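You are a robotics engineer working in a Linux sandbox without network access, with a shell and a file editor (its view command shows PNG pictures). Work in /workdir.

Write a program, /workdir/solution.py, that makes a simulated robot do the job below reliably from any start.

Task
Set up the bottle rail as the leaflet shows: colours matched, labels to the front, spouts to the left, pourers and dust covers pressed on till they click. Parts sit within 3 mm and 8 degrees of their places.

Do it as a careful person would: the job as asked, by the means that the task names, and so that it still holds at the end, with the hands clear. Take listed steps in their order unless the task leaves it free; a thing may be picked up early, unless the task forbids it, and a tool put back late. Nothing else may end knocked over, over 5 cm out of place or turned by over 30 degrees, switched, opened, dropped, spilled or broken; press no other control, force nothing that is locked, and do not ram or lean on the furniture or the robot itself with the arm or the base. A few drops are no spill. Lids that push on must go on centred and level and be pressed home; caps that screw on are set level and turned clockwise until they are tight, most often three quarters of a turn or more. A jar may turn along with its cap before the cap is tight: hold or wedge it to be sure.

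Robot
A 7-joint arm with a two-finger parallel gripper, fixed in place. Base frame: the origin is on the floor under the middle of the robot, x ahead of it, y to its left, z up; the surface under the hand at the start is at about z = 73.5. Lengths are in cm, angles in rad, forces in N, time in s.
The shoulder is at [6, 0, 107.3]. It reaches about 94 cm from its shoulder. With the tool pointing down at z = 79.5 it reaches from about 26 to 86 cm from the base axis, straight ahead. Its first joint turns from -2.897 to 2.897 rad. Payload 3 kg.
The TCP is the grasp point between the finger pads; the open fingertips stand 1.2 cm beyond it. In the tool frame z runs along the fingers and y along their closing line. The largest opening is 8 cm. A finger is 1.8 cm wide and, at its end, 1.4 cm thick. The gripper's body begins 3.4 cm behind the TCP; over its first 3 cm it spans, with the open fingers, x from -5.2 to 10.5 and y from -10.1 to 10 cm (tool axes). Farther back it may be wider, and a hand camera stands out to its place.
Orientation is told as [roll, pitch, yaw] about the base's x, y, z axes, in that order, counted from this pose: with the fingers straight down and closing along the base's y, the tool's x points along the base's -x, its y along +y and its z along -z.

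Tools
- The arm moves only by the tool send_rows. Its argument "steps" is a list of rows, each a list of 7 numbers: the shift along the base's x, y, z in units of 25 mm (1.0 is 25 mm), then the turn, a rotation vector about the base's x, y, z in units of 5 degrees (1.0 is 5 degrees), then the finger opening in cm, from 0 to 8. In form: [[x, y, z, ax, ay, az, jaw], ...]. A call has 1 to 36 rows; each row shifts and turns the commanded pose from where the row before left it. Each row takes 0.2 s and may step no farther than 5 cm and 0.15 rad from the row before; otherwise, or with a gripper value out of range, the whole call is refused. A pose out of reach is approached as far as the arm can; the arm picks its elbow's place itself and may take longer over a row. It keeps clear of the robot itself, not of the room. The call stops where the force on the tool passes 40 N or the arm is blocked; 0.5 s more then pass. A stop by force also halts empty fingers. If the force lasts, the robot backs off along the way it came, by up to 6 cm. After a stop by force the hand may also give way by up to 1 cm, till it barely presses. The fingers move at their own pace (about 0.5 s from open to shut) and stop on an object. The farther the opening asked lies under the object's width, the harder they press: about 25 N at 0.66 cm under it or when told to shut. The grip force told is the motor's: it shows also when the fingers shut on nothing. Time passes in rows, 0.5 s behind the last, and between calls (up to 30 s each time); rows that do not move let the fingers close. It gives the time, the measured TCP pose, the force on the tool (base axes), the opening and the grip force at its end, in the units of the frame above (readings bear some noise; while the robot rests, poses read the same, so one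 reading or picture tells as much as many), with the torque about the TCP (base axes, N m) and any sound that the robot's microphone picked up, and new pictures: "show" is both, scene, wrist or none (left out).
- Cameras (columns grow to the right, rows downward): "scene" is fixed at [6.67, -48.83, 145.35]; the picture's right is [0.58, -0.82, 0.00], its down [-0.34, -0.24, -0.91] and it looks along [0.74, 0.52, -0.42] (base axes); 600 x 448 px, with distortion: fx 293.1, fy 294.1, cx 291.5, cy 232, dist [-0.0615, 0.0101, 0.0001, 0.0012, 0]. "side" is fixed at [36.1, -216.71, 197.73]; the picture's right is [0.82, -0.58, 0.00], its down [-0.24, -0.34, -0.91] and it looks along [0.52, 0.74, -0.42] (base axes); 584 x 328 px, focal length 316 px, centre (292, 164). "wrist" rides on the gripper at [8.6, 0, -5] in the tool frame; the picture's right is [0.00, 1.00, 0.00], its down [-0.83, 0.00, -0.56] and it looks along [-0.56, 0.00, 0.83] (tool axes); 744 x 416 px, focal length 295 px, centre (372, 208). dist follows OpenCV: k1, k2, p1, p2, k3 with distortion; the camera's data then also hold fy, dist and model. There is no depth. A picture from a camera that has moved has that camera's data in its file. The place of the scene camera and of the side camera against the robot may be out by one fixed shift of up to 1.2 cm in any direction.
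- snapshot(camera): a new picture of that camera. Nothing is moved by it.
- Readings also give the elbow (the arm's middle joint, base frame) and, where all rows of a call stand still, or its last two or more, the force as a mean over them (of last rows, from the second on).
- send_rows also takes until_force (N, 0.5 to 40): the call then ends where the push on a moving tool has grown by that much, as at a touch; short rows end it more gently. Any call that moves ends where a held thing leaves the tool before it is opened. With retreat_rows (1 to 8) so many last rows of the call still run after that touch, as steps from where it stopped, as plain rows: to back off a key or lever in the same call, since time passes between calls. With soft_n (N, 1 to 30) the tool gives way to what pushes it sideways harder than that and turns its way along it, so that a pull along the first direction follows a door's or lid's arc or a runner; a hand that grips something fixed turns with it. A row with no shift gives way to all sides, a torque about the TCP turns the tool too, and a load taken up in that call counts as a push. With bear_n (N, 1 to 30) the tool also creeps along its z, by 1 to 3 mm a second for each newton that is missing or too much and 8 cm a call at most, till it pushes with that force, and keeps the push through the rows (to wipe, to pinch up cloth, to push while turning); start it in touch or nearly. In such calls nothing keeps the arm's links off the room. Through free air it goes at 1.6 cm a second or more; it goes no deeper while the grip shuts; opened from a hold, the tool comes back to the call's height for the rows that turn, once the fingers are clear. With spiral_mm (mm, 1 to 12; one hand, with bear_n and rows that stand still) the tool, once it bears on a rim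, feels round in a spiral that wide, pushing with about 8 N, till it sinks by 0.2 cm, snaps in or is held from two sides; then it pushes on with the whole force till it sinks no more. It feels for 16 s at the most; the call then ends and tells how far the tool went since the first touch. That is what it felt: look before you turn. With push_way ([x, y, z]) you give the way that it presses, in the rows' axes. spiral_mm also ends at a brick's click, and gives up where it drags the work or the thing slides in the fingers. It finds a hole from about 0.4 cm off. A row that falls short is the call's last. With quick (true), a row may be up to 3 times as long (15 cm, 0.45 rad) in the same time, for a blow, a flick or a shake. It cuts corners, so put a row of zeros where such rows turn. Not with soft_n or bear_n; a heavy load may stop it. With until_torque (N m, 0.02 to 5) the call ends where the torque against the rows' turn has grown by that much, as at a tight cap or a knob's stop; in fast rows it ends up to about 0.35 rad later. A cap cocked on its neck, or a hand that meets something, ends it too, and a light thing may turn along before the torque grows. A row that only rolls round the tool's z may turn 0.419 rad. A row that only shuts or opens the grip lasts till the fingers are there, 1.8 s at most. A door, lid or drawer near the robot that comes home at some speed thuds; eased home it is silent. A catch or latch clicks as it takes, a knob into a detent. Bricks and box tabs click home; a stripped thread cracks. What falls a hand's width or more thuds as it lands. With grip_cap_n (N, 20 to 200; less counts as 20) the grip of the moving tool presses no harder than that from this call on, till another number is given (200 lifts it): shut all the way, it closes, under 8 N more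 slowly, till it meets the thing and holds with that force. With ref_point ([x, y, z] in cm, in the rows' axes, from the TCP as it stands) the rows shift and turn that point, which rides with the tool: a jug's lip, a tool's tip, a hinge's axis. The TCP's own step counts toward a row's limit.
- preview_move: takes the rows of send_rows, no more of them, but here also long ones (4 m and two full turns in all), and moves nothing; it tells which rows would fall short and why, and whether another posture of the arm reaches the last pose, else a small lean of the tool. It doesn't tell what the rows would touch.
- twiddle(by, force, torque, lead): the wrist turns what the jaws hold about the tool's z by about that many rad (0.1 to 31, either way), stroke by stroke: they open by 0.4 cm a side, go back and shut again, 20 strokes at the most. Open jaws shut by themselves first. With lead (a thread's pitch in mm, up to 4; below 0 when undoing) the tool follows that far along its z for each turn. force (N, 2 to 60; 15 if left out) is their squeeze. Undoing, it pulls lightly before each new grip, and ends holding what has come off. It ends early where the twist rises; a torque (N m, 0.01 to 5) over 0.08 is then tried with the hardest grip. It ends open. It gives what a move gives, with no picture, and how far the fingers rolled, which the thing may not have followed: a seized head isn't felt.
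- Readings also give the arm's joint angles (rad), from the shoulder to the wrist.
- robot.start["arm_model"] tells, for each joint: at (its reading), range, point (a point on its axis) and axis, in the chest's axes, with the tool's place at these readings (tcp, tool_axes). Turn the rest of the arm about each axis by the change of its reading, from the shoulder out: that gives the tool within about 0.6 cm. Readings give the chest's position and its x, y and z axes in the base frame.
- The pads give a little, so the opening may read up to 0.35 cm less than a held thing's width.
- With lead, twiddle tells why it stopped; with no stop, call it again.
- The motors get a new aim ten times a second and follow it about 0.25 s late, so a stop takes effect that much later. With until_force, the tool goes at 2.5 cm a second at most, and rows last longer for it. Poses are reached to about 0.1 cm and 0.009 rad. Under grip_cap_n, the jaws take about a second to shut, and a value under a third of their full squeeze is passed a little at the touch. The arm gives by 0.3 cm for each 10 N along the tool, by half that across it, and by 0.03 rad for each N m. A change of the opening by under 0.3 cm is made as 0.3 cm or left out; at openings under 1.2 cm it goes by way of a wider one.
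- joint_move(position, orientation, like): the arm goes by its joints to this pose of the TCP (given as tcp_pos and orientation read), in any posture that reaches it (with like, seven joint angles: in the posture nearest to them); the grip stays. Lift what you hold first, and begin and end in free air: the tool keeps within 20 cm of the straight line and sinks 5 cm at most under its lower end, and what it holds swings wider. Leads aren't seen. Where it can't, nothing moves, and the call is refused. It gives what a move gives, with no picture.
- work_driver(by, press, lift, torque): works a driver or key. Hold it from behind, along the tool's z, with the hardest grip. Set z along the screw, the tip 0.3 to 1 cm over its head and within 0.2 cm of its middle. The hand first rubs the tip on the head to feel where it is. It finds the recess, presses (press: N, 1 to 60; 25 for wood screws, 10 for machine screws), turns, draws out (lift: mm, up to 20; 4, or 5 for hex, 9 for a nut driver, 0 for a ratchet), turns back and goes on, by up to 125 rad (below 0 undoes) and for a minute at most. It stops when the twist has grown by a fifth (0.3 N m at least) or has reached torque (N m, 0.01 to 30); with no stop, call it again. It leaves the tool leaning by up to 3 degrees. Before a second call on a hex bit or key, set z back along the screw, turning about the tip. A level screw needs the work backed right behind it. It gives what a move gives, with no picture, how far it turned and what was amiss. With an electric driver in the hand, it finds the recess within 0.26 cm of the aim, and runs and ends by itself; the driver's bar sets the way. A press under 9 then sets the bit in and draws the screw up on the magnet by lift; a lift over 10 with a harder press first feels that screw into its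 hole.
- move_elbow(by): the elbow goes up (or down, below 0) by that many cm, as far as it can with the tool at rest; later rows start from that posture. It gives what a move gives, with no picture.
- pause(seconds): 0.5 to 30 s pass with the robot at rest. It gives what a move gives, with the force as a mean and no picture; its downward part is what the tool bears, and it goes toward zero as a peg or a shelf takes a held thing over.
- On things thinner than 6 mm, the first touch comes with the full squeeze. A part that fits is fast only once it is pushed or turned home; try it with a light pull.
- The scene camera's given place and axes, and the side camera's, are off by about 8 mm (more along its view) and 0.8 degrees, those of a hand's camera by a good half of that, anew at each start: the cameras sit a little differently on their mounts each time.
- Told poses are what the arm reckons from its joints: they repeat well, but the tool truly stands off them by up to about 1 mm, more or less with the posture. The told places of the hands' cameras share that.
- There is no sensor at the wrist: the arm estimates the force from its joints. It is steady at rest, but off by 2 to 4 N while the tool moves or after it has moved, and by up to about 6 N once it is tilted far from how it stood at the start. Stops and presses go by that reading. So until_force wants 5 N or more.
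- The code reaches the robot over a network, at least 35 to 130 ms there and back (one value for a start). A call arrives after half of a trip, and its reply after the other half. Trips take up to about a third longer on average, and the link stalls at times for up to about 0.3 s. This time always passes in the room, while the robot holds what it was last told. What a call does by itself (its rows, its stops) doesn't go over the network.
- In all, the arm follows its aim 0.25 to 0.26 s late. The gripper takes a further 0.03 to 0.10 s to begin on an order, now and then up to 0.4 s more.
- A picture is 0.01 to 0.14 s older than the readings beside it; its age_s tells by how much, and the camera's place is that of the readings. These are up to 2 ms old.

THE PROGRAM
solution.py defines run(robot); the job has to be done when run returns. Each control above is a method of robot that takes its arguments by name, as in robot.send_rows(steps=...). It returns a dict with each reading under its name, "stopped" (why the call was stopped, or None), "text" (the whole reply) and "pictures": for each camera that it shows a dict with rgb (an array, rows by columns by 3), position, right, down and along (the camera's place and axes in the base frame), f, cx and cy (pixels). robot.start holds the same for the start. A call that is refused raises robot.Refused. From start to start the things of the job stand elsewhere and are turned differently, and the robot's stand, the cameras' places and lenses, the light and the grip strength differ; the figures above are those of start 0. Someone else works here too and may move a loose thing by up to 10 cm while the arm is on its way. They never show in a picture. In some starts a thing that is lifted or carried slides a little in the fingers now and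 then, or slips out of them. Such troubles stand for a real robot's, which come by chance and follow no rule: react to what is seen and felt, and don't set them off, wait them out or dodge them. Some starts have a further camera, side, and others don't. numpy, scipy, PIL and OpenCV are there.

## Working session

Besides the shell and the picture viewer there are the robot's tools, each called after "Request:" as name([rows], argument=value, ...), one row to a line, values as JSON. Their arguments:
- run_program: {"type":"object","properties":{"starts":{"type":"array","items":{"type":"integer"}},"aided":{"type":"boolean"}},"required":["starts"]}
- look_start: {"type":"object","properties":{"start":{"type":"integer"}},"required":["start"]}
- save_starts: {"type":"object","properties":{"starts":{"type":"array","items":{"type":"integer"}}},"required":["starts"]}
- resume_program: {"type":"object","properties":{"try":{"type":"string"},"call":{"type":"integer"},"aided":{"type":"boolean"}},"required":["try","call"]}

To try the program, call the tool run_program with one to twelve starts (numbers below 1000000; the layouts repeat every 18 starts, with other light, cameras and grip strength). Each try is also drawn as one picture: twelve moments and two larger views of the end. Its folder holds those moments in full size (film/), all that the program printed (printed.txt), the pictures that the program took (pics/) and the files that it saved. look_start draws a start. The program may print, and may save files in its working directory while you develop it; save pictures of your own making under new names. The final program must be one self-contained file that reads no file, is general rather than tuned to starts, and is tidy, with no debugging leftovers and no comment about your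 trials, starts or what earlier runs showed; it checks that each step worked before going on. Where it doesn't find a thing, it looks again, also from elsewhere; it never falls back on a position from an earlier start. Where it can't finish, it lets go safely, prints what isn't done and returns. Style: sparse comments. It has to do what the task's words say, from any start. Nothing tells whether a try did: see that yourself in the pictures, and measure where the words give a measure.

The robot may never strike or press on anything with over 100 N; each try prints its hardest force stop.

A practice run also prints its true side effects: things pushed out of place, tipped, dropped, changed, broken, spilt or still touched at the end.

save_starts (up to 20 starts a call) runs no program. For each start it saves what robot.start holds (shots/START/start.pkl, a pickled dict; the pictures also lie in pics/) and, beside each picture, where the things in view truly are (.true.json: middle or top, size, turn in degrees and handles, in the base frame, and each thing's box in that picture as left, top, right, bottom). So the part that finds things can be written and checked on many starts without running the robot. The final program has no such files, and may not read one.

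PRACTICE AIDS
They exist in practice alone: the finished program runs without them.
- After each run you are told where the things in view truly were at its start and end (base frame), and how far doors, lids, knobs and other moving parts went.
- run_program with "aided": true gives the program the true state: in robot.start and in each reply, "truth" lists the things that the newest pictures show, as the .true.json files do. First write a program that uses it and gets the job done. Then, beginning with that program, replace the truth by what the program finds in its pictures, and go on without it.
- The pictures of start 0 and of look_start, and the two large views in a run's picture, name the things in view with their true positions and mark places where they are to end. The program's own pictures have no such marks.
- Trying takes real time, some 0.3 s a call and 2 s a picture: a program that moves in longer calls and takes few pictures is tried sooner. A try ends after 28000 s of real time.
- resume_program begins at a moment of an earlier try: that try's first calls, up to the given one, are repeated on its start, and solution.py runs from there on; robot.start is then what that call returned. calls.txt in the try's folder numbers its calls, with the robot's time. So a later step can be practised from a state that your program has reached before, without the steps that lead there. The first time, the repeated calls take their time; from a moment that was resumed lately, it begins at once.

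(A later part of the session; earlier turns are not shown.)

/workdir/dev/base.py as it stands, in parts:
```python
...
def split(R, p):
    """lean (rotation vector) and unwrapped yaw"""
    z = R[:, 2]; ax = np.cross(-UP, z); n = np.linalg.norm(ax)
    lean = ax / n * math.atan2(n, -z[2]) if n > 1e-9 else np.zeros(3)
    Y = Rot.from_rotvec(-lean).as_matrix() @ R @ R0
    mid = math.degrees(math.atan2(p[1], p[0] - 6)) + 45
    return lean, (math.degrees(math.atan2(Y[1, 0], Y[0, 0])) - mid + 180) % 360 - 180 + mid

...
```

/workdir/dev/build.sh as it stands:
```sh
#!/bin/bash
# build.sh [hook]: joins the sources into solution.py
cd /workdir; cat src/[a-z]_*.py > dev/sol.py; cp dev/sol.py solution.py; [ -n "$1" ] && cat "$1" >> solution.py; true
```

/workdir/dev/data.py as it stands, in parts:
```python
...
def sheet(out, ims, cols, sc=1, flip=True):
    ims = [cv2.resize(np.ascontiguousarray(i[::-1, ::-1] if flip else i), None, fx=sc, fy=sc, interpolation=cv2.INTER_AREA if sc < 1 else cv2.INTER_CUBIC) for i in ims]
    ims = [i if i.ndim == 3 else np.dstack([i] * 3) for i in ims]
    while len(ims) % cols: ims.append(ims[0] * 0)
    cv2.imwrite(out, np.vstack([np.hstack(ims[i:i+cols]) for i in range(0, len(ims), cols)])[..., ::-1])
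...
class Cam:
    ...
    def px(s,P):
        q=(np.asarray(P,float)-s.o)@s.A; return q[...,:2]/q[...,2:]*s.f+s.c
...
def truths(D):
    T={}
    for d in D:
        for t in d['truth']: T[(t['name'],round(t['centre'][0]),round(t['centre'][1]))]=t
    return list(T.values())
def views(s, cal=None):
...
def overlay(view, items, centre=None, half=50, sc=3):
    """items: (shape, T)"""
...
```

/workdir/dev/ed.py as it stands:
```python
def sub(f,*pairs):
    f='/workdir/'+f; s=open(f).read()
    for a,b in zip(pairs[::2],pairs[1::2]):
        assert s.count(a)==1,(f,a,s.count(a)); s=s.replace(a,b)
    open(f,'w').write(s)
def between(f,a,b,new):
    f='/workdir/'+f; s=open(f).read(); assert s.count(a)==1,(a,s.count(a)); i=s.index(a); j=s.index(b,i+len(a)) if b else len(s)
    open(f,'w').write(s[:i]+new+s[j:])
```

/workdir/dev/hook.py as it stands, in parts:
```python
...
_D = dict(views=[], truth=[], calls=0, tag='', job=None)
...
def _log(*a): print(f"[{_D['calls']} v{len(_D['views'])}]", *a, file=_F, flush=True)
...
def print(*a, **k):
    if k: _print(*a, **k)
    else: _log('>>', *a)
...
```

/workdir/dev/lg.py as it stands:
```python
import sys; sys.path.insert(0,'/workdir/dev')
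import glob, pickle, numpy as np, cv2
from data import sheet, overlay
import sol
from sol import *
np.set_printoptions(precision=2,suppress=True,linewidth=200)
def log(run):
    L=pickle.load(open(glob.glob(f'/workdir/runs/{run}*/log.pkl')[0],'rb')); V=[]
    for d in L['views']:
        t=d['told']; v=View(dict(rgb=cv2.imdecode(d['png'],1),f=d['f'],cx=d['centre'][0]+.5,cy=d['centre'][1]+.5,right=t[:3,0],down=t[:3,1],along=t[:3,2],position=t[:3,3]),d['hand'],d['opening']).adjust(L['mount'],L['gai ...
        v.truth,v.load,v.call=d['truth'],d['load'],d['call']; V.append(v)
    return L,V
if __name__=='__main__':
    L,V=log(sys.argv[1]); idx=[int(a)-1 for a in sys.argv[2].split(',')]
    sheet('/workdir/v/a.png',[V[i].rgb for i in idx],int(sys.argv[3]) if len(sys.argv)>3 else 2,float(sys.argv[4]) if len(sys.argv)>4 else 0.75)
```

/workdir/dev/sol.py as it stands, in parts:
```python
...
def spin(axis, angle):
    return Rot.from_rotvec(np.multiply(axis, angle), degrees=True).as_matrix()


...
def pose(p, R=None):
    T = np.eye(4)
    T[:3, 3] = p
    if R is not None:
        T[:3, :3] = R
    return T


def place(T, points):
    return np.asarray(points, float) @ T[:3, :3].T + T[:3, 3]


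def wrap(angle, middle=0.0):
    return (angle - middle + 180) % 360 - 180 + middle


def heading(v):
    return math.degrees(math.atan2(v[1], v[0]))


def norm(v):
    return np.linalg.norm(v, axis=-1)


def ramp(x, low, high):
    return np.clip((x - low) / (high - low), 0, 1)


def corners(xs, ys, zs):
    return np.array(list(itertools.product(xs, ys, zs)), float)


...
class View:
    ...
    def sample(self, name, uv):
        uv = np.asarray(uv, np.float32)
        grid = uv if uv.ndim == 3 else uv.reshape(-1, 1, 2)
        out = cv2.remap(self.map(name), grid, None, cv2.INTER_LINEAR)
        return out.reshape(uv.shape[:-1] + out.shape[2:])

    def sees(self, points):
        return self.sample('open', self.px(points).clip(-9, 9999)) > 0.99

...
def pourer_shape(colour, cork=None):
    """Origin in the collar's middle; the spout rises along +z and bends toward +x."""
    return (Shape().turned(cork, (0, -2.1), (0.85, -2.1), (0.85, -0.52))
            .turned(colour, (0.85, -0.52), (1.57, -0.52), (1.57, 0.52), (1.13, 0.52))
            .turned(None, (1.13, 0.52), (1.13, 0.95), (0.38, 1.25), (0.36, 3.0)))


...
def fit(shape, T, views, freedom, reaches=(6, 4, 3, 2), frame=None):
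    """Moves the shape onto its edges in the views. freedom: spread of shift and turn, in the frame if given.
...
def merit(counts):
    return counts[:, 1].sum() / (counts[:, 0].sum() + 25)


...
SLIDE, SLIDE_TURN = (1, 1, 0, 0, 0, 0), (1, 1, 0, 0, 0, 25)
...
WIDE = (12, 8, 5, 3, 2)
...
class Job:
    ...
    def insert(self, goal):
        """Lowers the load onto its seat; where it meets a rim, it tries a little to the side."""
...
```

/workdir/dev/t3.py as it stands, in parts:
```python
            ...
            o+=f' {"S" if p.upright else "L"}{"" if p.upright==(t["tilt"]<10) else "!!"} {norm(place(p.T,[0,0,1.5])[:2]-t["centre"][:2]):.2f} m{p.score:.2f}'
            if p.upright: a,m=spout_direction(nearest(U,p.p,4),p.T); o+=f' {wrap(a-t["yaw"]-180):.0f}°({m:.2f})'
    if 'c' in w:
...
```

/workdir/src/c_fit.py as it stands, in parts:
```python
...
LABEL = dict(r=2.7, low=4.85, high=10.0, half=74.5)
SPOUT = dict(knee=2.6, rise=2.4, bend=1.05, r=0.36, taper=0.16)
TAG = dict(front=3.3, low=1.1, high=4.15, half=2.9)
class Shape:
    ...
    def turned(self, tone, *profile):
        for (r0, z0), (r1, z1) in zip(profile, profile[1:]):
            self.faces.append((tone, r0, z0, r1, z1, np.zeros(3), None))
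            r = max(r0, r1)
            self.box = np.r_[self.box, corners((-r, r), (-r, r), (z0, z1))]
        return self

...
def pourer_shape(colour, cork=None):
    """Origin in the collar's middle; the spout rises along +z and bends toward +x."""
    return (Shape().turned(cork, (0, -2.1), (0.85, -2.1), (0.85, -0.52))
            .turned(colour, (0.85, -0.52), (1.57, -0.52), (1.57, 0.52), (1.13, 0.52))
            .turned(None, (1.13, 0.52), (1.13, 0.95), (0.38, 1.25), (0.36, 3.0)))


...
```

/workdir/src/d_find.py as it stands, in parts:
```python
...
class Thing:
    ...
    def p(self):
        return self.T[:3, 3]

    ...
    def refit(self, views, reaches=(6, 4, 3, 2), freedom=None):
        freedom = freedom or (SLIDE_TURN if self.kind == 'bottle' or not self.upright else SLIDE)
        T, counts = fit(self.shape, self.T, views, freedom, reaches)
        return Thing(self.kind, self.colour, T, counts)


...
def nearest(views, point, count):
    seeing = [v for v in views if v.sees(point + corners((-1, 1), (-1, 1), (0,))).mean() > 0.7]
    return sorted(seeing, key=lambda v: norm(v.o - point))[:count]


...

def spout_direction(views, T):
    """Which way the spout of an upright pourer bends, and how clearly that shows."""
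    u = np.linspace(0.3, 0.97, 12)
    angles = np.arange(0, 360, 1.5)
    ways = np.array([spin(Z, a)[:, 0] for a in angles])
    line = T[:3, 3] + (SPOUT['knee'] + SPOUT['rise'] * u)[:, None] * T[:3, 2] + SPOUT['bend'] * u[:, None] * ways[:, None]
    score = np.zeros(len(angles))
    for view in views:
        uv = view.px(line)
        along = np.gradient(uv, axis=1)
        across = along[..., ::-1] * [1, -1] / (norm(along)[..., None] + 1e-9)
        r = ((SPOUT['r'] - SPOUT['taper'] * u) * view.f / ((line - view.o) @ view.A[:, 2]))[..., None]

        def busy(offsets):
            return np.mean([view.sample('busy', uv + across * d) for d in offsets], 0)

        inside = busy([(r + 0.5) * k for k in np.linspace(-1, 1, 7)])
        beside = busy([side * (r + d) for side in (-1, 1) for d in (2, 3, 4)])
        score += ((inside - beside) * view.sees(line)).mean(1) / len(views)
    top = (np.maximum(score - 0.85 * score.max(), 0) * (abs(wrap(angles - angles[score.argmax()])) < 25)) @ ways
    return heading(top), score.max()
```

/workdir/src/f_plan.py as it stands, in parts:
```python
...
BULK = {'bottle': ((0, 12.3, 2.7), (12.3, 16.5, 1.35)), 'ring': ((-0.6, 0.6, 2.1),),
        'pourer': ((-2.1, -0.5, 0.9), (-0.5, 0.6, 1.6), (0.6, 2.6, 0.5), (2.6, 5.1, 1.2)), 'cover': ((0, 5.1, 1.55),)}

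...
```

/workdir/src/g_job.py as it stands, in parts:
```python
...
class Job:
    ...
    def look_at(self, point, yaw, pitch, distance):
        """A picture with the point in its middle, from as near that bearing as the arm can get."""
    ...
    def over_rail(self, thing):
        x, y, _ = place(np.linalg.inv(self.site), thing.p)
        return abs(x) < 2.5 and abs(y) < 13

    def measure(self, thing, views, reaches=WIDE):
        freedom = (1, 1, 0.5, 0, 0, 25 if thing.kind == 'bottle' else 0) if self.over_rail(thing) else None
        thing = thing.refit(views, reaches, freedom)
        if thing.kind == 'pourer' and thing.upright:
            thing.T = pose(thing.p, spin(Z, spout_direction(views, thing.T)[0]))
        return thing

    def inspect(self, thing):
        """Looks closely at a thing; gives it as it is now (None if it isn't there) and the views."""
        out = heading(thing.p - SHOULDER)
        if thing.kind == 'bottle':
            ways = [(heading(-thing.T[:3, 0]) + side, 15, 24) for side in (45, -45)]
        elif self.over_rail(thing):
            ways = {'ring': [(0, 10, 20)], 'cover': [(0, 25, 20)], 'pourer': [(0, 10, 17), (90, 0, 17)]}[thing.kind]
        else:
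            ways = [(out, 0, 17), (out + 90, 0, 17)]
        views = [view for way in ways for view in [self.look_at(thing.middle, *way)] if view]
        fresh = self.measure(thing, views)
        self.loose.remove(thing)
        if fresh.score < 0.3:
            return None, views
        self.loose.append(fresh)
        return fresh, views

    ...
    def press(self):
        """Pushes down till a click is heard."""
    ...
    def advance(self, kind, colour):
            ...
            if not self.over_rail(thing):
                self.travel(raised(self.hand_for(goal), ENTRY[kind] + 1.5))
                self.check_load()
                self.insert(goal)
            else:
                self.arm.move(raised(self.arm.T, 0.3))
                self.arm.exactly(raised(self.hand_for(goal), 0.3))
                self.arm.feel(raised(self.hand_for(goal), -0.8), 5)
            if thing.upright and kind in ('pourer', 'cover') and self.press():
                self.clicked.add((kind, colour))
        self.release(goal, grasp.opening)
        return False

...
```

View /workdir/v/a.png

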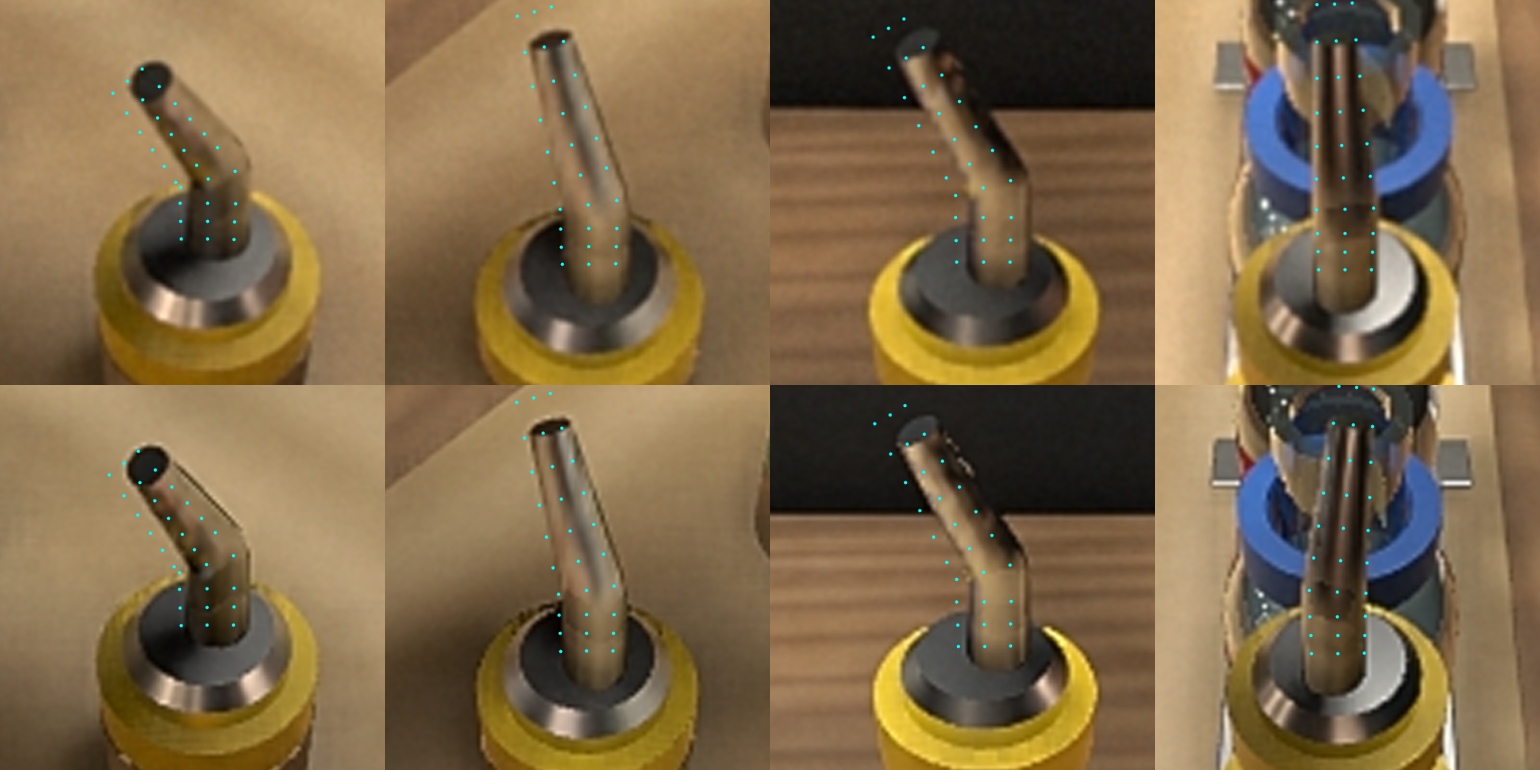

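```bash
cd /workdir; cat > dev/sp2.py <<'E'
from lg import *
import data
def cases():
    C=[]
    for run,idx in (('013_start7',(70,71,72,74,75,77,78,80,81)),('013_start13',(75,76,77,79,80,82,83,85,86))):
        L,V=log(run)
        for i in idx:
            v=V[i-1]
            for t in v.truth:
                if 'pourer' in t['name'] and t['tilt']<5:
                    T=pose(np.array(t['centre'])-1.5*Z,spin(Z,t['yaw']+180))
                    if norm(v.o-T[:3,3])<24 and v.sees(place(T,corners((-2,2),(-2,2),(0,5)))).all():
                        T,cn=fit(pourer_shape(t['name'].split()[0]),T,[v],SLIDE)
                        if merit(cn)>0.4: C.append((v,T))
    return C
def sc(v,T,g):
    x0,zk,x1,z1,r0,r1=g; u=np.linspace(0.1,0.95,12); tot=0
    for prof in (np.c_[np.full(5,x0),np.linspace(1.5,zk-0.2,5),np.full(5,r0)],np.c_[x0+(x1-x0)*u,zk+(z1-zk)*u,r0+(r1-r0)*u]):
        P=place(T,np.c_[prof[:,0],0*prof[:,0],prof[:,1]]); uv=v.px(P); al=np.gradient(uv,axis=0); ac=al[:,::-1]*[1,-1]/norm(al)[:,None]
        r=(prof[:,2]*v.f/((P-v.o)@v.A[:,2]))[:,None]
        for s in (1,-1):
            f=lambda d: v.sample('log',uv+s*ac*(r+d))
            tot+=np.minimum(norm(f(-0.8)-f(0.8)),0.4).sum()
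    a=np.radians(np.arange(0,360,30)); w=np.array([x1-x0,0,z1-zk]); w/=norm(w); e=np.cross(Y,w)
    ring=np.cos(a)[:,None]*e+np.sin(a)[:,None]*Y; tip=np.array([x1,0,z1])
    if (v.o-place(T,tip))@(T[:3,:3]@w)>0.4*norm(v.o-place(T,tip)):
        tot+=np.clip((v.sample('log',v.px(place(T,tip+ring*(r1+0.04))))-v.sample('log',v.px(place(T,tip+ring*(r1-0.06))))).mean(1),-.5,.5).sum()
    return tot
if __name__=='__main__':
    from scipy.optimize import minimize
    C=cases(); print(len(C))
    for g0 in ((-.17,2.75,.8,4.85,.35,.25),(-.12,2.6,.9,4.9,.36,.24)):
        r=minimize(lambda g:-sum(sc(v,T,g) for v,T in C),g0,method='Nelder-Mead',options=dict(initial_simplex=np.array(g0)+np.r_[np.zeros((1,6)),np.diag([.05,.15,.05,.1,.03,.03])],xatol=.003,fatol=.05)); print(r.x.round(3),r.fun/len(C))
E
cd dev; python3 sp2.py
```

```text
24
[-0.2   2.75  0.78  4.91  0.36  0.26] -10.032154083251953
[-0.18  2.73  0.77  4.92  0.39  0.26] -9.898709615071615
```

```bash
cd /workdir/dev; python3 - <<'E'
from ed import *
sub('src/c_fit.py',"SPOUT = dict(knee=2.6, rise=2.4, bend=1.05, r=0.36, taper=0.16)","SPOUT = np.array([(-0.2, 0, 1.3, 0.36), (-0.2, 0, 2.75, 0.36), (0.78, 0, 4.91, 0.26)])  # foot, knee, tip; radius last",
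".turned(None, (1.13, 0.52), (1.13, 0.95), (0.38, 1.25), (0.36, 3.0)))",".turned(None, (1.18, 0.52), (0.9, 1.1), (0.38, 1.1), (0.36, 3.0)))")
between('src/d_find.py','def spout_direction',None,'''def spout_match(view, T, angles):
    """How well the outline of the spout shows in the view, for the pourer turned by each of the angles."""
    turns = np.array([T[:3, :3] @ spin(Z, a) for a in angles])
    total = np.zeros(len(angles))
    for (a, b), count in zip(zip(SPOUT, SPOUT[1:]), (6, 14)):
        tube = a + np.linspace(0.1, 0.93, count)[:, None] * (b - a)
        points = T[:3, 3] + np.einsum('aij,nj->ani', turns, tube[:, :3])
        uv = view.px(points)
        along = uv[:, -1:] - uv[:, :1]
        across = along[..., ::-1] * [1, -1] / (norm(along)[..., None] + 1e-9)
        r = (tube[:, 3] * view.f / ((points - view.o) @ view.A[:, 2]))[..., None]
        for side in (across, -across):
            light = [view.sample('log', uv + side * (r + d)) for d in (-0.8, 0.8, 1.8, 3.4)]
            edge, beyond = (np.tanh(norm(light[i] - light[i + 1]) / 0.25) for i in (0, 2))
            total += ((edge - 0.6 * beyond) * view.sees(points)).sum(1)
    way = (SPOUT[2] - SPOUT[1])[:3] / norm((SPOUT[2] - SPOUT[1])[:3])
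    circle = np.array([spin(way, a) @ Y for a in range(0, 360, 30)])
    inner, outer = (T[:3, 3] + np.einsum('aij,nj->ani', turns, SPOUT[2, :3] + r * circle) for r in (0.17, 0.33))
    darker = (view.sample('log', view.px(outer)) - view.sample('log', view.px(inner))).mean(2)
    facing = ramp(turns @ way @ (view.o - T[:3, 3]) / norm(view.o - T[:3, 3]), 0.3, 0.6)
    return (total + facing * (np.tanh(darker / 0.4) * view.sees(inner)).sum(1)) / 50


def spout_direction(views, thing):
    """Which way the spout of an upright pourer bends, and by how much that beats other ways."""
    angles = np.arange(0, 360, 1.5)
    score = sum(spout_match(view, pose(fit(thing.shape, thing.T, [view], (0.1, 0.1, 0, 0, 0, 0), (2, 2))[0][:3, 3]), angles)
                for view in views)
    off = wrap(angles - angles[score.argmax()])
    weight = np.maximum(score - 0.85 * score.max(), 0) * (abs(off) < 20) + 1e-9
    return angles[score.argmax()] + weight @ off / weight.sum(), score.max() - score[abs(off) > 25].max()


''')
sub('src/g_job.py','spout_direction(views, thing.T)','spout_direction(views, thing)')
sub('dev/t3.py','spout_direction(nearest(U,p.p,4),p.T)','spout_direction(nearest(U,p.p,4),p)')
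E
./build.sh; python3 - <<'E'
from sp2 import *
import data
o=''
for v,T in cases():
    c='yellow'
    for t in v.truth:
        if 'pourer' in t['name'] and norm(t['centre'][:2]-T[:2,3])<1: c=t['name'].split()[0]
    a,m=spout_direction([v],Thing('pourer',c,T)); o+=f"{c[0]}{'R' if T[2,3]>85 else ''} rel{wrap(heading(T[:,0])-heading(T[:3,3]-v.o)):.0f}: {wrap(a-heading(T[:,0])):.0f}({m:.2f})  "
print(o)
for s in sorted(data.SURV):
    D,V=data.views(s); U=[V[i] for i in (0,3,5,6,7,8)]; o=f'{s}:'
    for t in data.truths(D):
        if 'pourer' in t['name'] and t['tilt']<5:
            th=Thing('pourer',t['name'].split()[0],pose(np.array(t['centre'])-1.5*Z)).refit(U); a,m=spout_direction(nearest(U,th.p,4),th); o+=f" {wrap(a-t['yaw']-180):.0f}({m:.2f})"
    print(o,end=' | ')
E
```

```text
r rel48: 7(0.04)  y rel125: 4(0.34)  r rel-157: 73(0.06)  y rel34: 3(0.10)  r rel-176: -32(0.04)  y rel8: -1(0.01)  yR rel96: -8(0.01)  yR rel7: 171(0.02)  yR rel76: 6(0.11)  yR rel-14: -155(0.03)  yR rel80: 7(0.05)  yR rel-9: 152(0.01)  r rel43: 6(0.01)  y rel124: 6(0.34)  r rel-152: 56(0.07)  y rel34: 3(0.00)  r rel-168: -33(0.04)  y rel18: 159(0.02)  yR rel97: -6(0.09)  yR rel7: 171(0.07)  yR rel77: 11(0.06)  yR rel-13: -161(0.04)  yR rel9: 1(0.13)  yR rel-79: -34(0.10)  
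0: 1(1.17) -1(0.74) -1(0.68) | 1: 0(0.75) 4(0.54) 1(0.68) -4(0.60) | 2: -2(0.89) 3(0.76) 3(0.73) -1(0.55) | 3: 2(1.07) 1(1.00) -0(0.67) | 4: 2(0.85) 0(0.78) -2(0.64) | 5: 1(0.98) 1(0.89) 3(0.79) 2(0.67) | 6: -1(0.91) 0(0.86) -1(0.71) | 7: 0(1.12) -1(0.74) 1(0.85) -4(0.83) | 8: 0(0.74) 0(0.64) | 9: -0(1.04) 3(0.63) | 10: -1(1.04) 1(0.92) -2(0.60) | 12: 0(0.90) -1(0.65) 0(0.43) -5(0.67) | 14: 0(0.78) 1(0.97) -2(0.63) | 15: 1(0.99) -1(0.83) -4(0.65) | 16: -2(1.09) -1(0.74) -4(0.59) | 17: 2(0.71) 2(0.85) -2(0.38) | 
```

```bash
cd /workdir/dev; python3 - <<'E'
from ed import *
sub('src/g_job.py',"""            if thing.upright and kind in ('pourer', 'cover') and self.press():
""","""            aimed = self.over_rail(thing) and abs(wrap(heading(thing.T[:3, 0]) - heading(self.site[:3, 1]))) < 25
            if (kind == 'cover' and thing.upright or kind == 'pourer' and aimed) and self.press():
""","'pourer': [(0, 10, 17), (90, 0, 17)]}","'pourer': [(125, 0, 17), (160, 0, 17), (195, 0, 17)]}")
sub('src/f_plan.py',"(2.6, 5.1, 1.2))","(2.6, 5.1, 1.05))")
E
cp hook.py hook2.py; cat >> hook2.py <<'E'
_ms = Job.measure; _seen = set()
def _measure(s, thing, views, reaches=WIDE):
    r = _ms(s, thing, views, reaches)
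    if r.kind == 'pourer' and r.upright:
        t = [t for t in _D['truth'] if f'{r.colour} pourer' in t['name']][0]
        if len(views) > 1: _log('    spout est err', round(wrap(heading(r.T[:3, 0]) - t['yaw'] - 180)))
        r.T = pose(r.p, spin(Z, t['yaw'] + 180))
        if s.over_rail(r) and r.colour not in _seen:
            _seen.add(r.colour)
            for w in ((110, 10, 17), (90, 25, 19), (55, 10, 17), (0, 30, 19), (-45, 25, 19), (-90, 10, 17)): s.look_at(r.middle, *w)
    return r
Job.measure = _measure
E
./build.sh dev/hook2.py
```

```text
(no output)
```

Request:
run_program(starts=[2,5], aided=true)

```text
start 2: the program ran to its end; ended at 1083 s after 677 calls; force stops 0; side effects: none; picture: runs/014_start2/film.png
truly, at the start (base frame, cm): house gin bottle middle [69.0, -8.0, 82.6], turned -78.0 degrees; green neck ring middle [67.5, 46.7, 75.0], turned 88.0 degrees; house rum bottle middle [60.3, -1.1, 82.6], turned 99.0 degrees; red neck ring middle [70.8, 59.2, 75.0], turned -145.0 degrees; house vodka bottle middle [69.0, 2.0, 82.6], turned -65.0 degrees; blue neck ring middle [74.4, 42.1, 75.0], turned 176.0 degrees; house tequila bottle middle [60.5, -13.0, 82.6], turned -98.0 degrees; yellow neck ring middle [45.1, 63.4, 75.0], turned 141.0 degrees; green pourer middle [52.5, 52.0, 78.2], turned -50.0 degrees; dust cover middle [51.0, 13.0, 76.9], turned -90.0 degrees; red pourer middle [51.0, 37.0, 78.2], turned -150.0 degrees; dust cover middle [51.0, 6.0, 76.9], turned -90.0 degrees; blue pourer middle [52.5, 59.5, 78.2], turned -70.0 degrees; dust cover middle [51.0, -1.0, 76.9], turned -90.0 degrees; yellow pourer middle [52.5, 44.5, 78.2], turned -15.0 degrees; dust cover middle [51.0, -8.0, 76.9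], turned -90.0 degrees
truly, at the end (base frame, cm): house gin bottle middle [71.7, 34.5, 83.2], turned -90.0 degrees; green neck ring middle [71.7, 34.5, 88.3], turned 92.0 degrees; house rum bottle middle [71.8, 27.5, 83.2], turned -91.0 degrees; red neck ring middle [71.7, 27.6, 88.3], turned -75.0 degrees; house vodka bottle middle [71.8, 20.6, 83.2], turned -90.0 degrees; blue neck ring middle [71.9, 20.6, 88.3], turned 96.0 degrees; house tequila bottle middle [71.9, 13.7, 83.2], turned -87.0 degrees; yellow neck ring middle [71.9, 13.8, 88.3], turned 171.0 degrees; green pourer middle [71.7, 34.5, 93.5], turned -90.0 degrees; dust cover middle [71.9, 13.7, 95.0], turned -100.0 degrees; red pourer middle [71.8, 27.5, 93.5], turned -91.0 degrees; dust cover middle [71.8, 20.6, 95.0], turned -89.0 degrees; blue pourer middle [71.8, 20.6, 93.5], turned -89.0 degrees; dust cover middle [71.8, 27.5, 95.0], turned -90.0 degrees; yellow pourer middle [71.9, 13.7, 93.5], turned -90.0 degrees; dust cover middle [71.7, 34.5, 95.0], turned 0.0 degrees

start 5: the program ran to its end; ended at 854 s after 583 calls; force stops 1, the hardest at 41 N; side effects: none; picture: runs/014_start5/film.png
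truly, at the start (base frame, cm): house gin bottle middle [69.0, -23.0, 82.6], turned -78.0 degrees; green neck ring middle [61.6, 26.8, 75.0], turned -113.0 degrees; house rum bottle middle [60.5, -18.0, 82.6], turned -110.0 degrees; red neck ring middle [68.6, 44.8, 75.0], turned -114.0 degrees; house vodka bottle middle [69.0, -13.0, 82.6], turned -65.0 degrees; blue neck ring middle [69.3, 27.6, 75.0], turned -98.0 degrees; house tequila bottle middle [60.5, -28.0, 82.6], turned -98.0 degrees; yellow neck ring middle [59.4, 36.3, 75.0], turned 5.0 degrees; green pourer middle [52.5, 37.0, 78.2], turned -50.0 degrees; dust cover middle [51.0, -2.0, 76.9], turned -90.0 degrees; red pourer middle [51.0, 22.0, 78.2], turned -150.0 degrees; dust cover middle [49.3, -7.5, 75.9], turned 1.0 degrees; blue pourer middle [52.5, 44.5, 78.2], turned -70.0 degrees; dust cover middle [50.8, -17.7, 75.9], turned 0.0 degrees; yellow pourer middle [52.5, 29.5, 78.2], turned -15.0 degrees; dust cover middle [50.8, -24.8, 75.9], turned -128.0 degrees
truly, at the end (base frame, cm): house gin bottle middle [71.8, 19.7, 83.2], turned -89.0 degrees; green neck ring middle [71.8, 19.7, 88.3], turned -23.0 degrees; house rum bottle middle [71.8, 12.6, 83.2], turned -90.0 degrees; red neck ring middle [71.8, 12.6, 88.3], turned -114.0 degrees; house vodka bottle middle [72.0, 5.7, 83.2], turned -90.0 degrees; blue neck ring middle [71.9, 5.7, 88.3], turned 11.0 degrees; house tequila bottle middle [71.9, -1.3, 83.2], turned -90.0 degrees; yellow neck ring middle [72.0, -1.2, 88.3], turned -65.0 degrees; green pourer middle [52.5, 37.0, 78.2], turned -50.0 degrees; dust cover middle [51.0, -2.0, 76.9], turned -90.0 degrees; red pourer middle [51.0, 22.0, 78.2], turned -150.0 degrees;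 dust cover middle [49.3, -7.5, 75.9], turned 1.0 degrees; blue pourer middle [72.0, 5.7, 93.5], turned -90.0 degrees; dust cover middle [50.8, -17.7, 75.9], turned 0.0 degrees; yellow pourer middle [71.9, -1.3, 93.5], turned -90.0 degrees; dust cover middle [50.8, -24.8, 75.9], turned -128.0 degrees
```

```bash
cd /workdir; sed -n '/ring green True/,$p' runs/014_start2/log.txt | grep -v "picked\|== \|plan" | cut -c1-170 | sed 's/tilt 0//; s/  */ /g'; echo; grep -v "picked\|== " runs/014_start5/log.txt | grep -B3 -A3 "!\|>>" | cut -c1-260 | sed 's/tilt 0//; s/  */ /g' | head -50
```

```text
[254 v64] spout est err 4
[254 v64] inspect yellow pourer [52.51 44.44 76.61] 165 m0.57 err [ 0.01 -0.06 -0.09] dyaw 0
[257 v65] spout est err 2
[268 v66] load err [-0.05 -0.22 -0.06] tilt 2 dyaw 0 | moved [0.14 0. 0.14] [-0.5 -0.1 -0. ] m0.52
[272 v66] insert 94.69*(-0,0,0)
[280 v69] spout est err -9
[292 v75] inspect yellow pourer [71.8 13.7 91.97] 91 m0.48 err [-0. 0. -0.13] dyaw 0
[295 v76] spout est err -10
[315 v76] press True 94.51*(0,0,-1) 94.50(-0,1,4) 94.48(-2,-0,11) 94.44(-2,-0,17) 94.37(-3,-2,21)
[323 v79] spout est err -42
[323 v79] inspect yellow pourer [71.83 13.66 92.03] 90 m0.44 err [-0.07 -0.04 0.03] dyaw 0
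[327 v81] spout est err 2
[327 v81] inspect blue pourer [52.54 59.47 76.61] 110 m0.47 err [ 0.04 -0.03 -0.09] dyaw 0
[330 v82] spout est err 0
[341 v83] load err [ 0.03 -0.05 -0.02] tilt 1 dyaw 0 | moved [-0.03 -0. -0.01] [-0.1 -1.2 0. ] m0.32
[345 v83] insert 94.52*(0,-1,1)
[353 v86] spout est err -44
[365 v92] inspect blue pourer [71.78 20.51 92.24] 90 m0.42 err [-0.02 0.01 0.14] dyaw 0
[368 v93] spout est err -50
[388 v93] press True 94.81*(-0,-2,1) 94.80(-0,-2,7) 94.79(-0,-3,12) 94.67(-2,-4,16)
[396 v96] spout est err -47
[396 v96] inspect blue pourer [71.77 20.55 92.13] 91 m0.41 err [-0.03 -0.05 0.13] dyaw 0
[400 v98] spout est err -4
[400 v98] inspect red pourer [50.96 36.94 76.61] 30 m0.53 err [-0.04 -0.06 -0.09] dyaw 0
[403 v99] spout est err -3
[414 v100] load err [-0.02 -0.07 -0.11] dyaw -0 | moved [ 0.02 0.01 -0.01] [-0.3 -0.2 0. ] m0.52
[418 v100] insert 94.46*(-0,0,-1)
[426 v103] spout est err -39
[438 v109] inspect red pourer [71.76 27.59 92.21] 90 m0.43 err [-0.04 -0.01 0.11] dyaw 0
[441 v110] spout est err -39
[461 v110] press True 94.72*(0,-1,0) 94.71(-1,-2,5) 94.72(-1,-2,12) 94.71(-1,-2,16) 94.59(-4,-2,20)
[469 v113] spout est err -42
[469 v113] inspect red pourer [71.77 27.55 92.1 ] 89 m0.43 err [-0.03 0.05 0.1 ] dyaw 0
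[473 v115] spout est err 8
[473 v115] inspect green pourer [52.54 51.97 76.61] 130 m0.48 err [ 0.04 -0.03 -0.09] dyaw 0
[476 v116] spout est err 4
[486 v117] load err [-0.02 -0.09 -0.08] dyaw 0 | moved [0.02 0.01 0.03] [-0.5 -0.2 0. ] m0.49
[490 v117] insert 94.52*(0,-1,1)
[498 v120] spout est err -40
[510 v126] inspect green pourer [71.7 34.59 92.21] 90 m0.40 err [ 0. -0.01 0.11] dyaw 0
[513 v127] spout est err -40
[535 v127] press True 94.76*(-2,-1,1) 94.75(-2,-2,6) 94.75(-2,-1,12) 94.71(-3,-1,16) 94.62(-4,-2,21)
[543 v130] spout est err -43
[543 v130] inspect green pourer [71.73 34.56 92.14] 90 m0.39 err [ 0.03 -0.04 0.14] dyaw 0
[547 v132] inspect cover [50.92 12.93 74.31] 0 m0.62 err [-0.08 -0.07 -0.04] 
[561 v134] load err [-0.12 -0.09 -0.07] | moved [0.02 0.01 0.02] [-0.6 0.2 -0. ] m0.62
[566 v134] insert 97.99(1,-0,1) 96.98(1,0,1) 96.08*(0,-0,2)
[570 v134] press True 96.06(-0,-1,6) 95.92(-2,0,13)
[574 v135] inspect cover [71.86 13.61 92.34] -10 m0.47 err [-0.04 -0.09 -0.11] 
[578 v137] inspect cover [50.9 5.95 74.31] 0 m0.60 err [-0.1 -0.05 -0.04] 
[592 v139] load err [-0.03 -0.07 -0.09] | moved [ 0.01 0.01 -0. ] [-0.3 0.2 -0. ] m0.62
[598 v139] insert 97.97(0,0,-0) 97.16(0,-0,0) 96.18*(1,-1,0)
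[606 v139] press True 96.16(-0,-1,6) 96.16(-1,-1,11) 96.15(-1,-1,18) 96.06(-3,-2,22)
[610 v140] inspect cover [71.72 20.53 92.41] -0 m0.41 err [-0.08 -0.07 -0.04] 
[614 v142] inspect cover [50.87 -1.06 74.31] 0 m0.68 err [-0.13 -0.06 -0.04] 
[628 v144] load err [-0.08 -0.13 -0.1 ] | moved [-0.01 0.01 -0.02] [-0.2 -0.1 -0. ] m0.58
[634 v144] insert 98.01(1,-0,-0) 96.99(1,0,0) 96.08*(0,0,0)
[637 v144] press True 96.06(-1,-0,5) 95.95(-2,-0,10)
[641 v145] inspect cover [71.67 27.46 92.43] -0 m0.43 err [-0.13 -0.04 -0.02] 
[645 v147] inspect cover [50.88 -8.06 74.31] 0 m0.59 err [-0.12 -0.06 -0.04] 
[659 v149] load err [ 0.01 -0.09 -0.06] tilt 1 | moved [-0.06 -0. -0.04] [ 0.1 -0.3 0. ] m0.46
[665 v149] insert 97.96(0,-1,-0) 96.94(1,0,-0) 96.07*(1,-0,2)
[671 v149] press True 96.05(0,-1,6) 96.04(-1,-1,12) 95.95(-1,-2,15)
[675 v150] inspect cover [71.61 34.45 92.4 ] 90 m0.41 err [-0.09 -0.05 -0.05] 
[677 v150] cpu 33

[550 v112] inspect blue pourer [71.87 5.65 92.35] 90 m0.40 err [ 0.07 -0.05 0.35] dyaw 0
[551 v112] plan [71.87 5.65 94.85] yaw 90 pitch -0 open 2.6 -> [71.81 5.68 94.43] yaw 90 pitch -0
[553 v113] spout est err -129
[574 v113] ! send_rows stopped in row 2: the force on the tool passed its limit at 41 N (the readings are from after the stop); the commanded pose is now the measured one [] None [72.07, 5.76, 94.44] F [-2.3, 0.7, 2.8] o 0.71
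[581 v113] press False 94.85*(-1,1,0) 94.85(-3,1,6) 94.87(-4,1,14) 94.87(-5,1,19) 94.49(-5,0,19) 94.44(-6,0,26) 94.44(-7,0,31) 94.44*(-2,1,3) 94.44(-2,0,9) 94.44(-3,-0,15) 94.44(-6,-0,23)
[583 v113] >> Not done: blue pourer
[583 v113] cpu 38
```

```bash
cd /workdir; sed -n '/pourer yellow True/,$p' runs/014_start5/log.txt | grep -v "picked\|== \|plan\|spout est" | cut -c1-200 | sed 's/tilt 0//; s/  */ /g' | head -16;  python3 - <<'E'
import sys; sys.path.insert(0,'dev')
from lg import *
ims=[]
for run,idx in (('014_start2',(84,85,86,87,88,89,90,91,92)),('014_start5',(None,))):
    L,V=log(run)
    if idx[0] is None: idx=[i+1 for i,v in enumerate(V) if any('blue pourer' in t['name'] and t['centre'][2]>90 for t in v.truth) and not v.load][:9]; print(idx)
    for i in idx:
        v=V[i-1]; t=[t for t in v.truth if 'blue pourer' in t['name']][0]
        ims.append(overlay(v,[],np.array(t['centre']),62,3))
sheet('v/a.png',ims,6,0.7)
E
```

```text
[328 v81] inspect blue pourer [52.55 44.54 76.71] 110 m0.55 err [0.05 0.04 0.01] dyaw 0
[342 v83] load err [ 0.07 0.02 -0.01] dyaw -0 | moved [-0.01 0. 0.04] [-0.2 -0.4 0. ] m0.46
[346 v83] insert 94.62*(-1,1,1)
[366 v92] inspect blue pourer [71.86 5.63 92.48] 90 m0.39 err [ 0.06 -0.07 0.38] dyaw 0
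[393 v93] press True 94.91*(-2,1,2) 94.90(-2,1,9) 94.89(-1,0,14) 94.88(-1,-0,20) 94.53(-3,-0,21) 94.44(-4,-1,27)
[401 v96] inspect blue pourer [71.79 5.67 92.37] 91 m0.41 err [ 0.09 -0.03 0.37] dyaw 0
[432 v97] press False 94.85*(-4,2,2) 94.85(-4,1,7) 94.86(-6,1,15) 94.86(-6,-1,20) 94.50(-5,0,20) 94.43(-6,-1,26) 94.44(-8,-1,32) 94.43(-8,-1,40)
[440 v100] inspect blue pourer [71.88 5.66 92.32] 90 m0.40 err [-0.02 -0.04 0.32] dyaw 0
[468 v101] press False 94.84*(-2,1,1) 94.83(-4,0,7) 94.83(-5,-0,15) 94.83(-6,-1,20) 94.46(-6,-1,20) 94.45(-6,-0,26) 94.45(-7,-2,34)
[476 v104] inspect blue pourer [71.84 5.67 92.32] 90 m0.40 err [ 0.04 -0.03 0.32] dyaw 0
[505 v105] press False 94.78*(-2,1,2) 94.78(-3,1,10) 94.78(-3,0,15) 94.77(-4,0,21) 94.46(-5,0,23) 94.46(-6,-0,29) 94.46(-7,-1,35)
[513 v108] inspect blue pourer [71.84 5.68 92.33] 90 m0.41 err [ 0.04 -0.02 0.33] dyaw 0
[542 v109] press False 94.83*(-2,1,1) 94.83(-2,0,6) 94.82(-4,0,14) 94.83(-5,-1,20) 94.47(-4,0,19) 94.43(-5,-2,26) 94.42(-6,-2,34)
[550 v112] inspect blue pourer [71.87 5.65 92.35] 90 m0.40 err [ 0.07 -0.05 0.35] dyaw 0
[574 v113] ! send_rows stopped in row 2: the force on the tool passed its limit at 41 N (the readings are from after the stop); the commanded pose is now the measured one [] None [72.07, 5.76, 94.4
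[581 v113] press False 94.85*(-1,1,0) 94.85(-3,1,6) 94.87(-4,1,14) 94.87(-5,1,19) 94.49(-5,0,19) 94.44(-6,0,26) 94.44(-7,0,31) 94.44*(-2,1,3) 94.44(-2,0,9) 94.44(-3,-0,15) 94.44(-6,-0,23)
[84, 85, 86, 87, 88, 89, 90, 91, 92]
```

View /workdir/v/a.png

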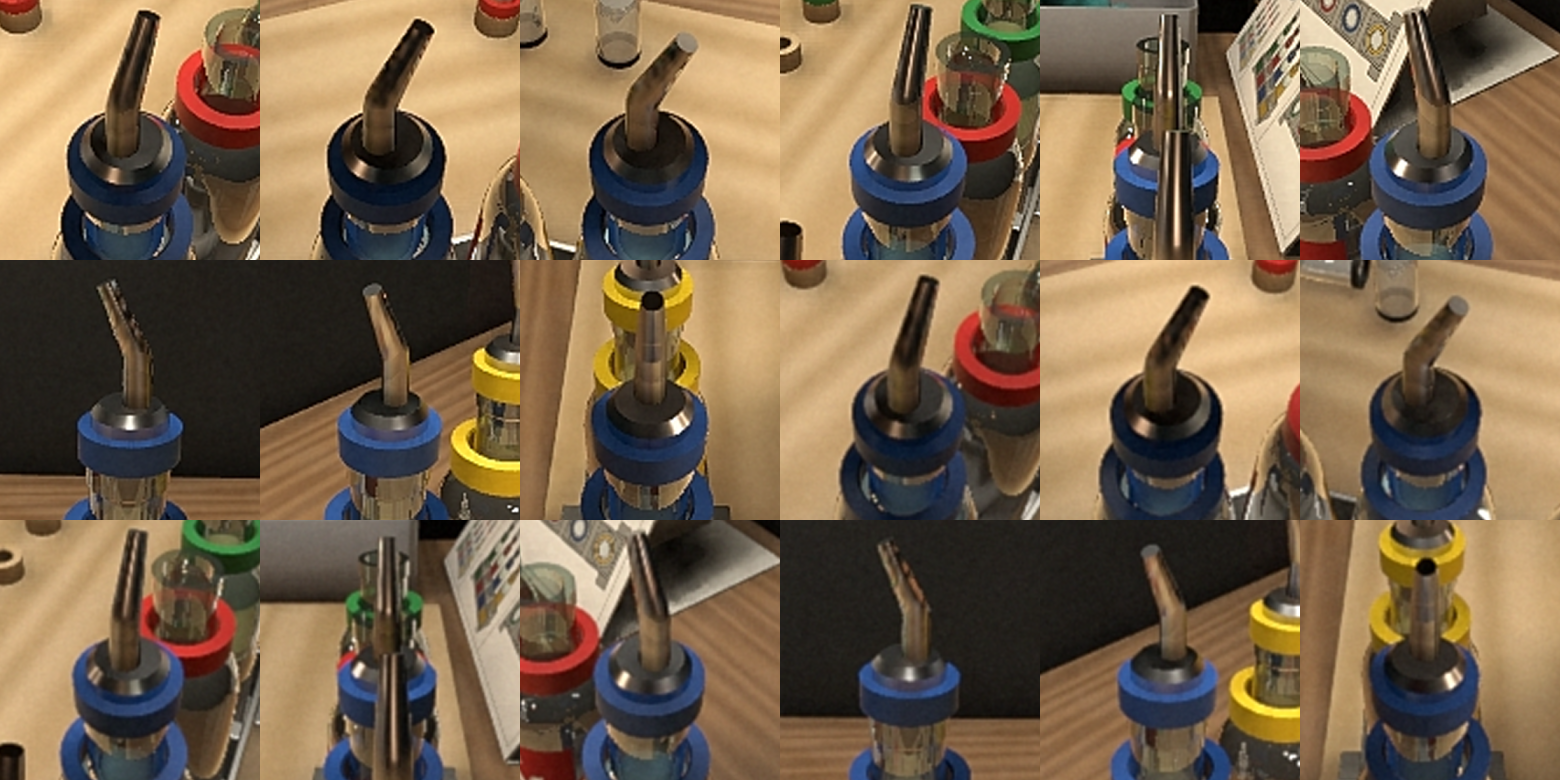

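```bash
cd /workdir; cat > dev/sp3.py <<'E'
from lg import *
def zoom(v,c,half,sc):
    x0,y0=int(c[0]-half),int(c[1]-half); M=np.array([[sc,0,-(x0-.5)*sc-.5],[0,sc,-(y0-.5)*sc-.5]],float)
    return cv2.warpAffine(v.rgb,M,(2*half*sc,2*half*sc),flags=cv2.INTER_CUBIC),M
def dots(im,M,uv,col=(0,255,255)):
    for q in uv: q=M@[*q,1]; cv2.circle(im,(int(q[0]),int(q[1])),2,col,-1)
def circ(r,z,x=0): a=np.radians(np.arange(0,360,10)); return np.c_[x+r*np.cos(a),r*np.sin(a),z+0*a]
E
python3 - <<'E'
import sys; sys.path.insert(0,'dev')
from sp3 import *
L,V=log('014_start2'); ims=[]
for i in (84,85,86,90,91,89):
    v=V[i-1]; t=[t for t in v.truth if 'blue pourer' in t['name']][0]
    T=pose(np.array(t['centre'])-1.5*Z,spin(Z,t['yaw']+180))
    im,M=zoom(v,v.px(place(T,(0,0,2))),65,5)
    for r,z in ((1.57,-.52),(1.57,.52),(0.9,1.1)): dots(im,M,v.px(place(T,circ(r,z))))
    dots(im,M,v.px(place(T,SPOUT[:,:3])),(255,0,0)); ims.append(im)
    a=np.arange(0,360,10); print(i,(spout_match(v,pose(T[:3,3]),a)*100).round().astype(int)[:19], t['centre'])
sheet('v/a.png',ims,3,0.75)
E
```

```text
84 [22 24 26 25 27 26 28 36 50 59 34 30 32 28 27 20 16 16 14] [71.8, 20.5, 93.6]
85 [49 66 72 59 47 55 66 63 58 39 35 35 30 26 20 16 13 10  9] [71.8, 20.5, 93.6]
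86 [12  8 10 13 24 22 18 19 15 14 11 12 16 13 16 22 21 25 17] [71.8, 20.5, 93.6]
90 [19 24 26 30 27 28 30 31 36 42 42 37 25 32 33 32 32 27 26] [71.8, 20.5, 93.6]
91 [40 44 47 44 37 37 41 42 47 52 43 27 17 24 24 18 24 23 22] [71.8, 20.5, 93.6]
89 [19 15 18 23 19 20 21 29 33 38 34 31 32 31 25 19 27 32 27] [71.8, 20.5, 93.6]
```

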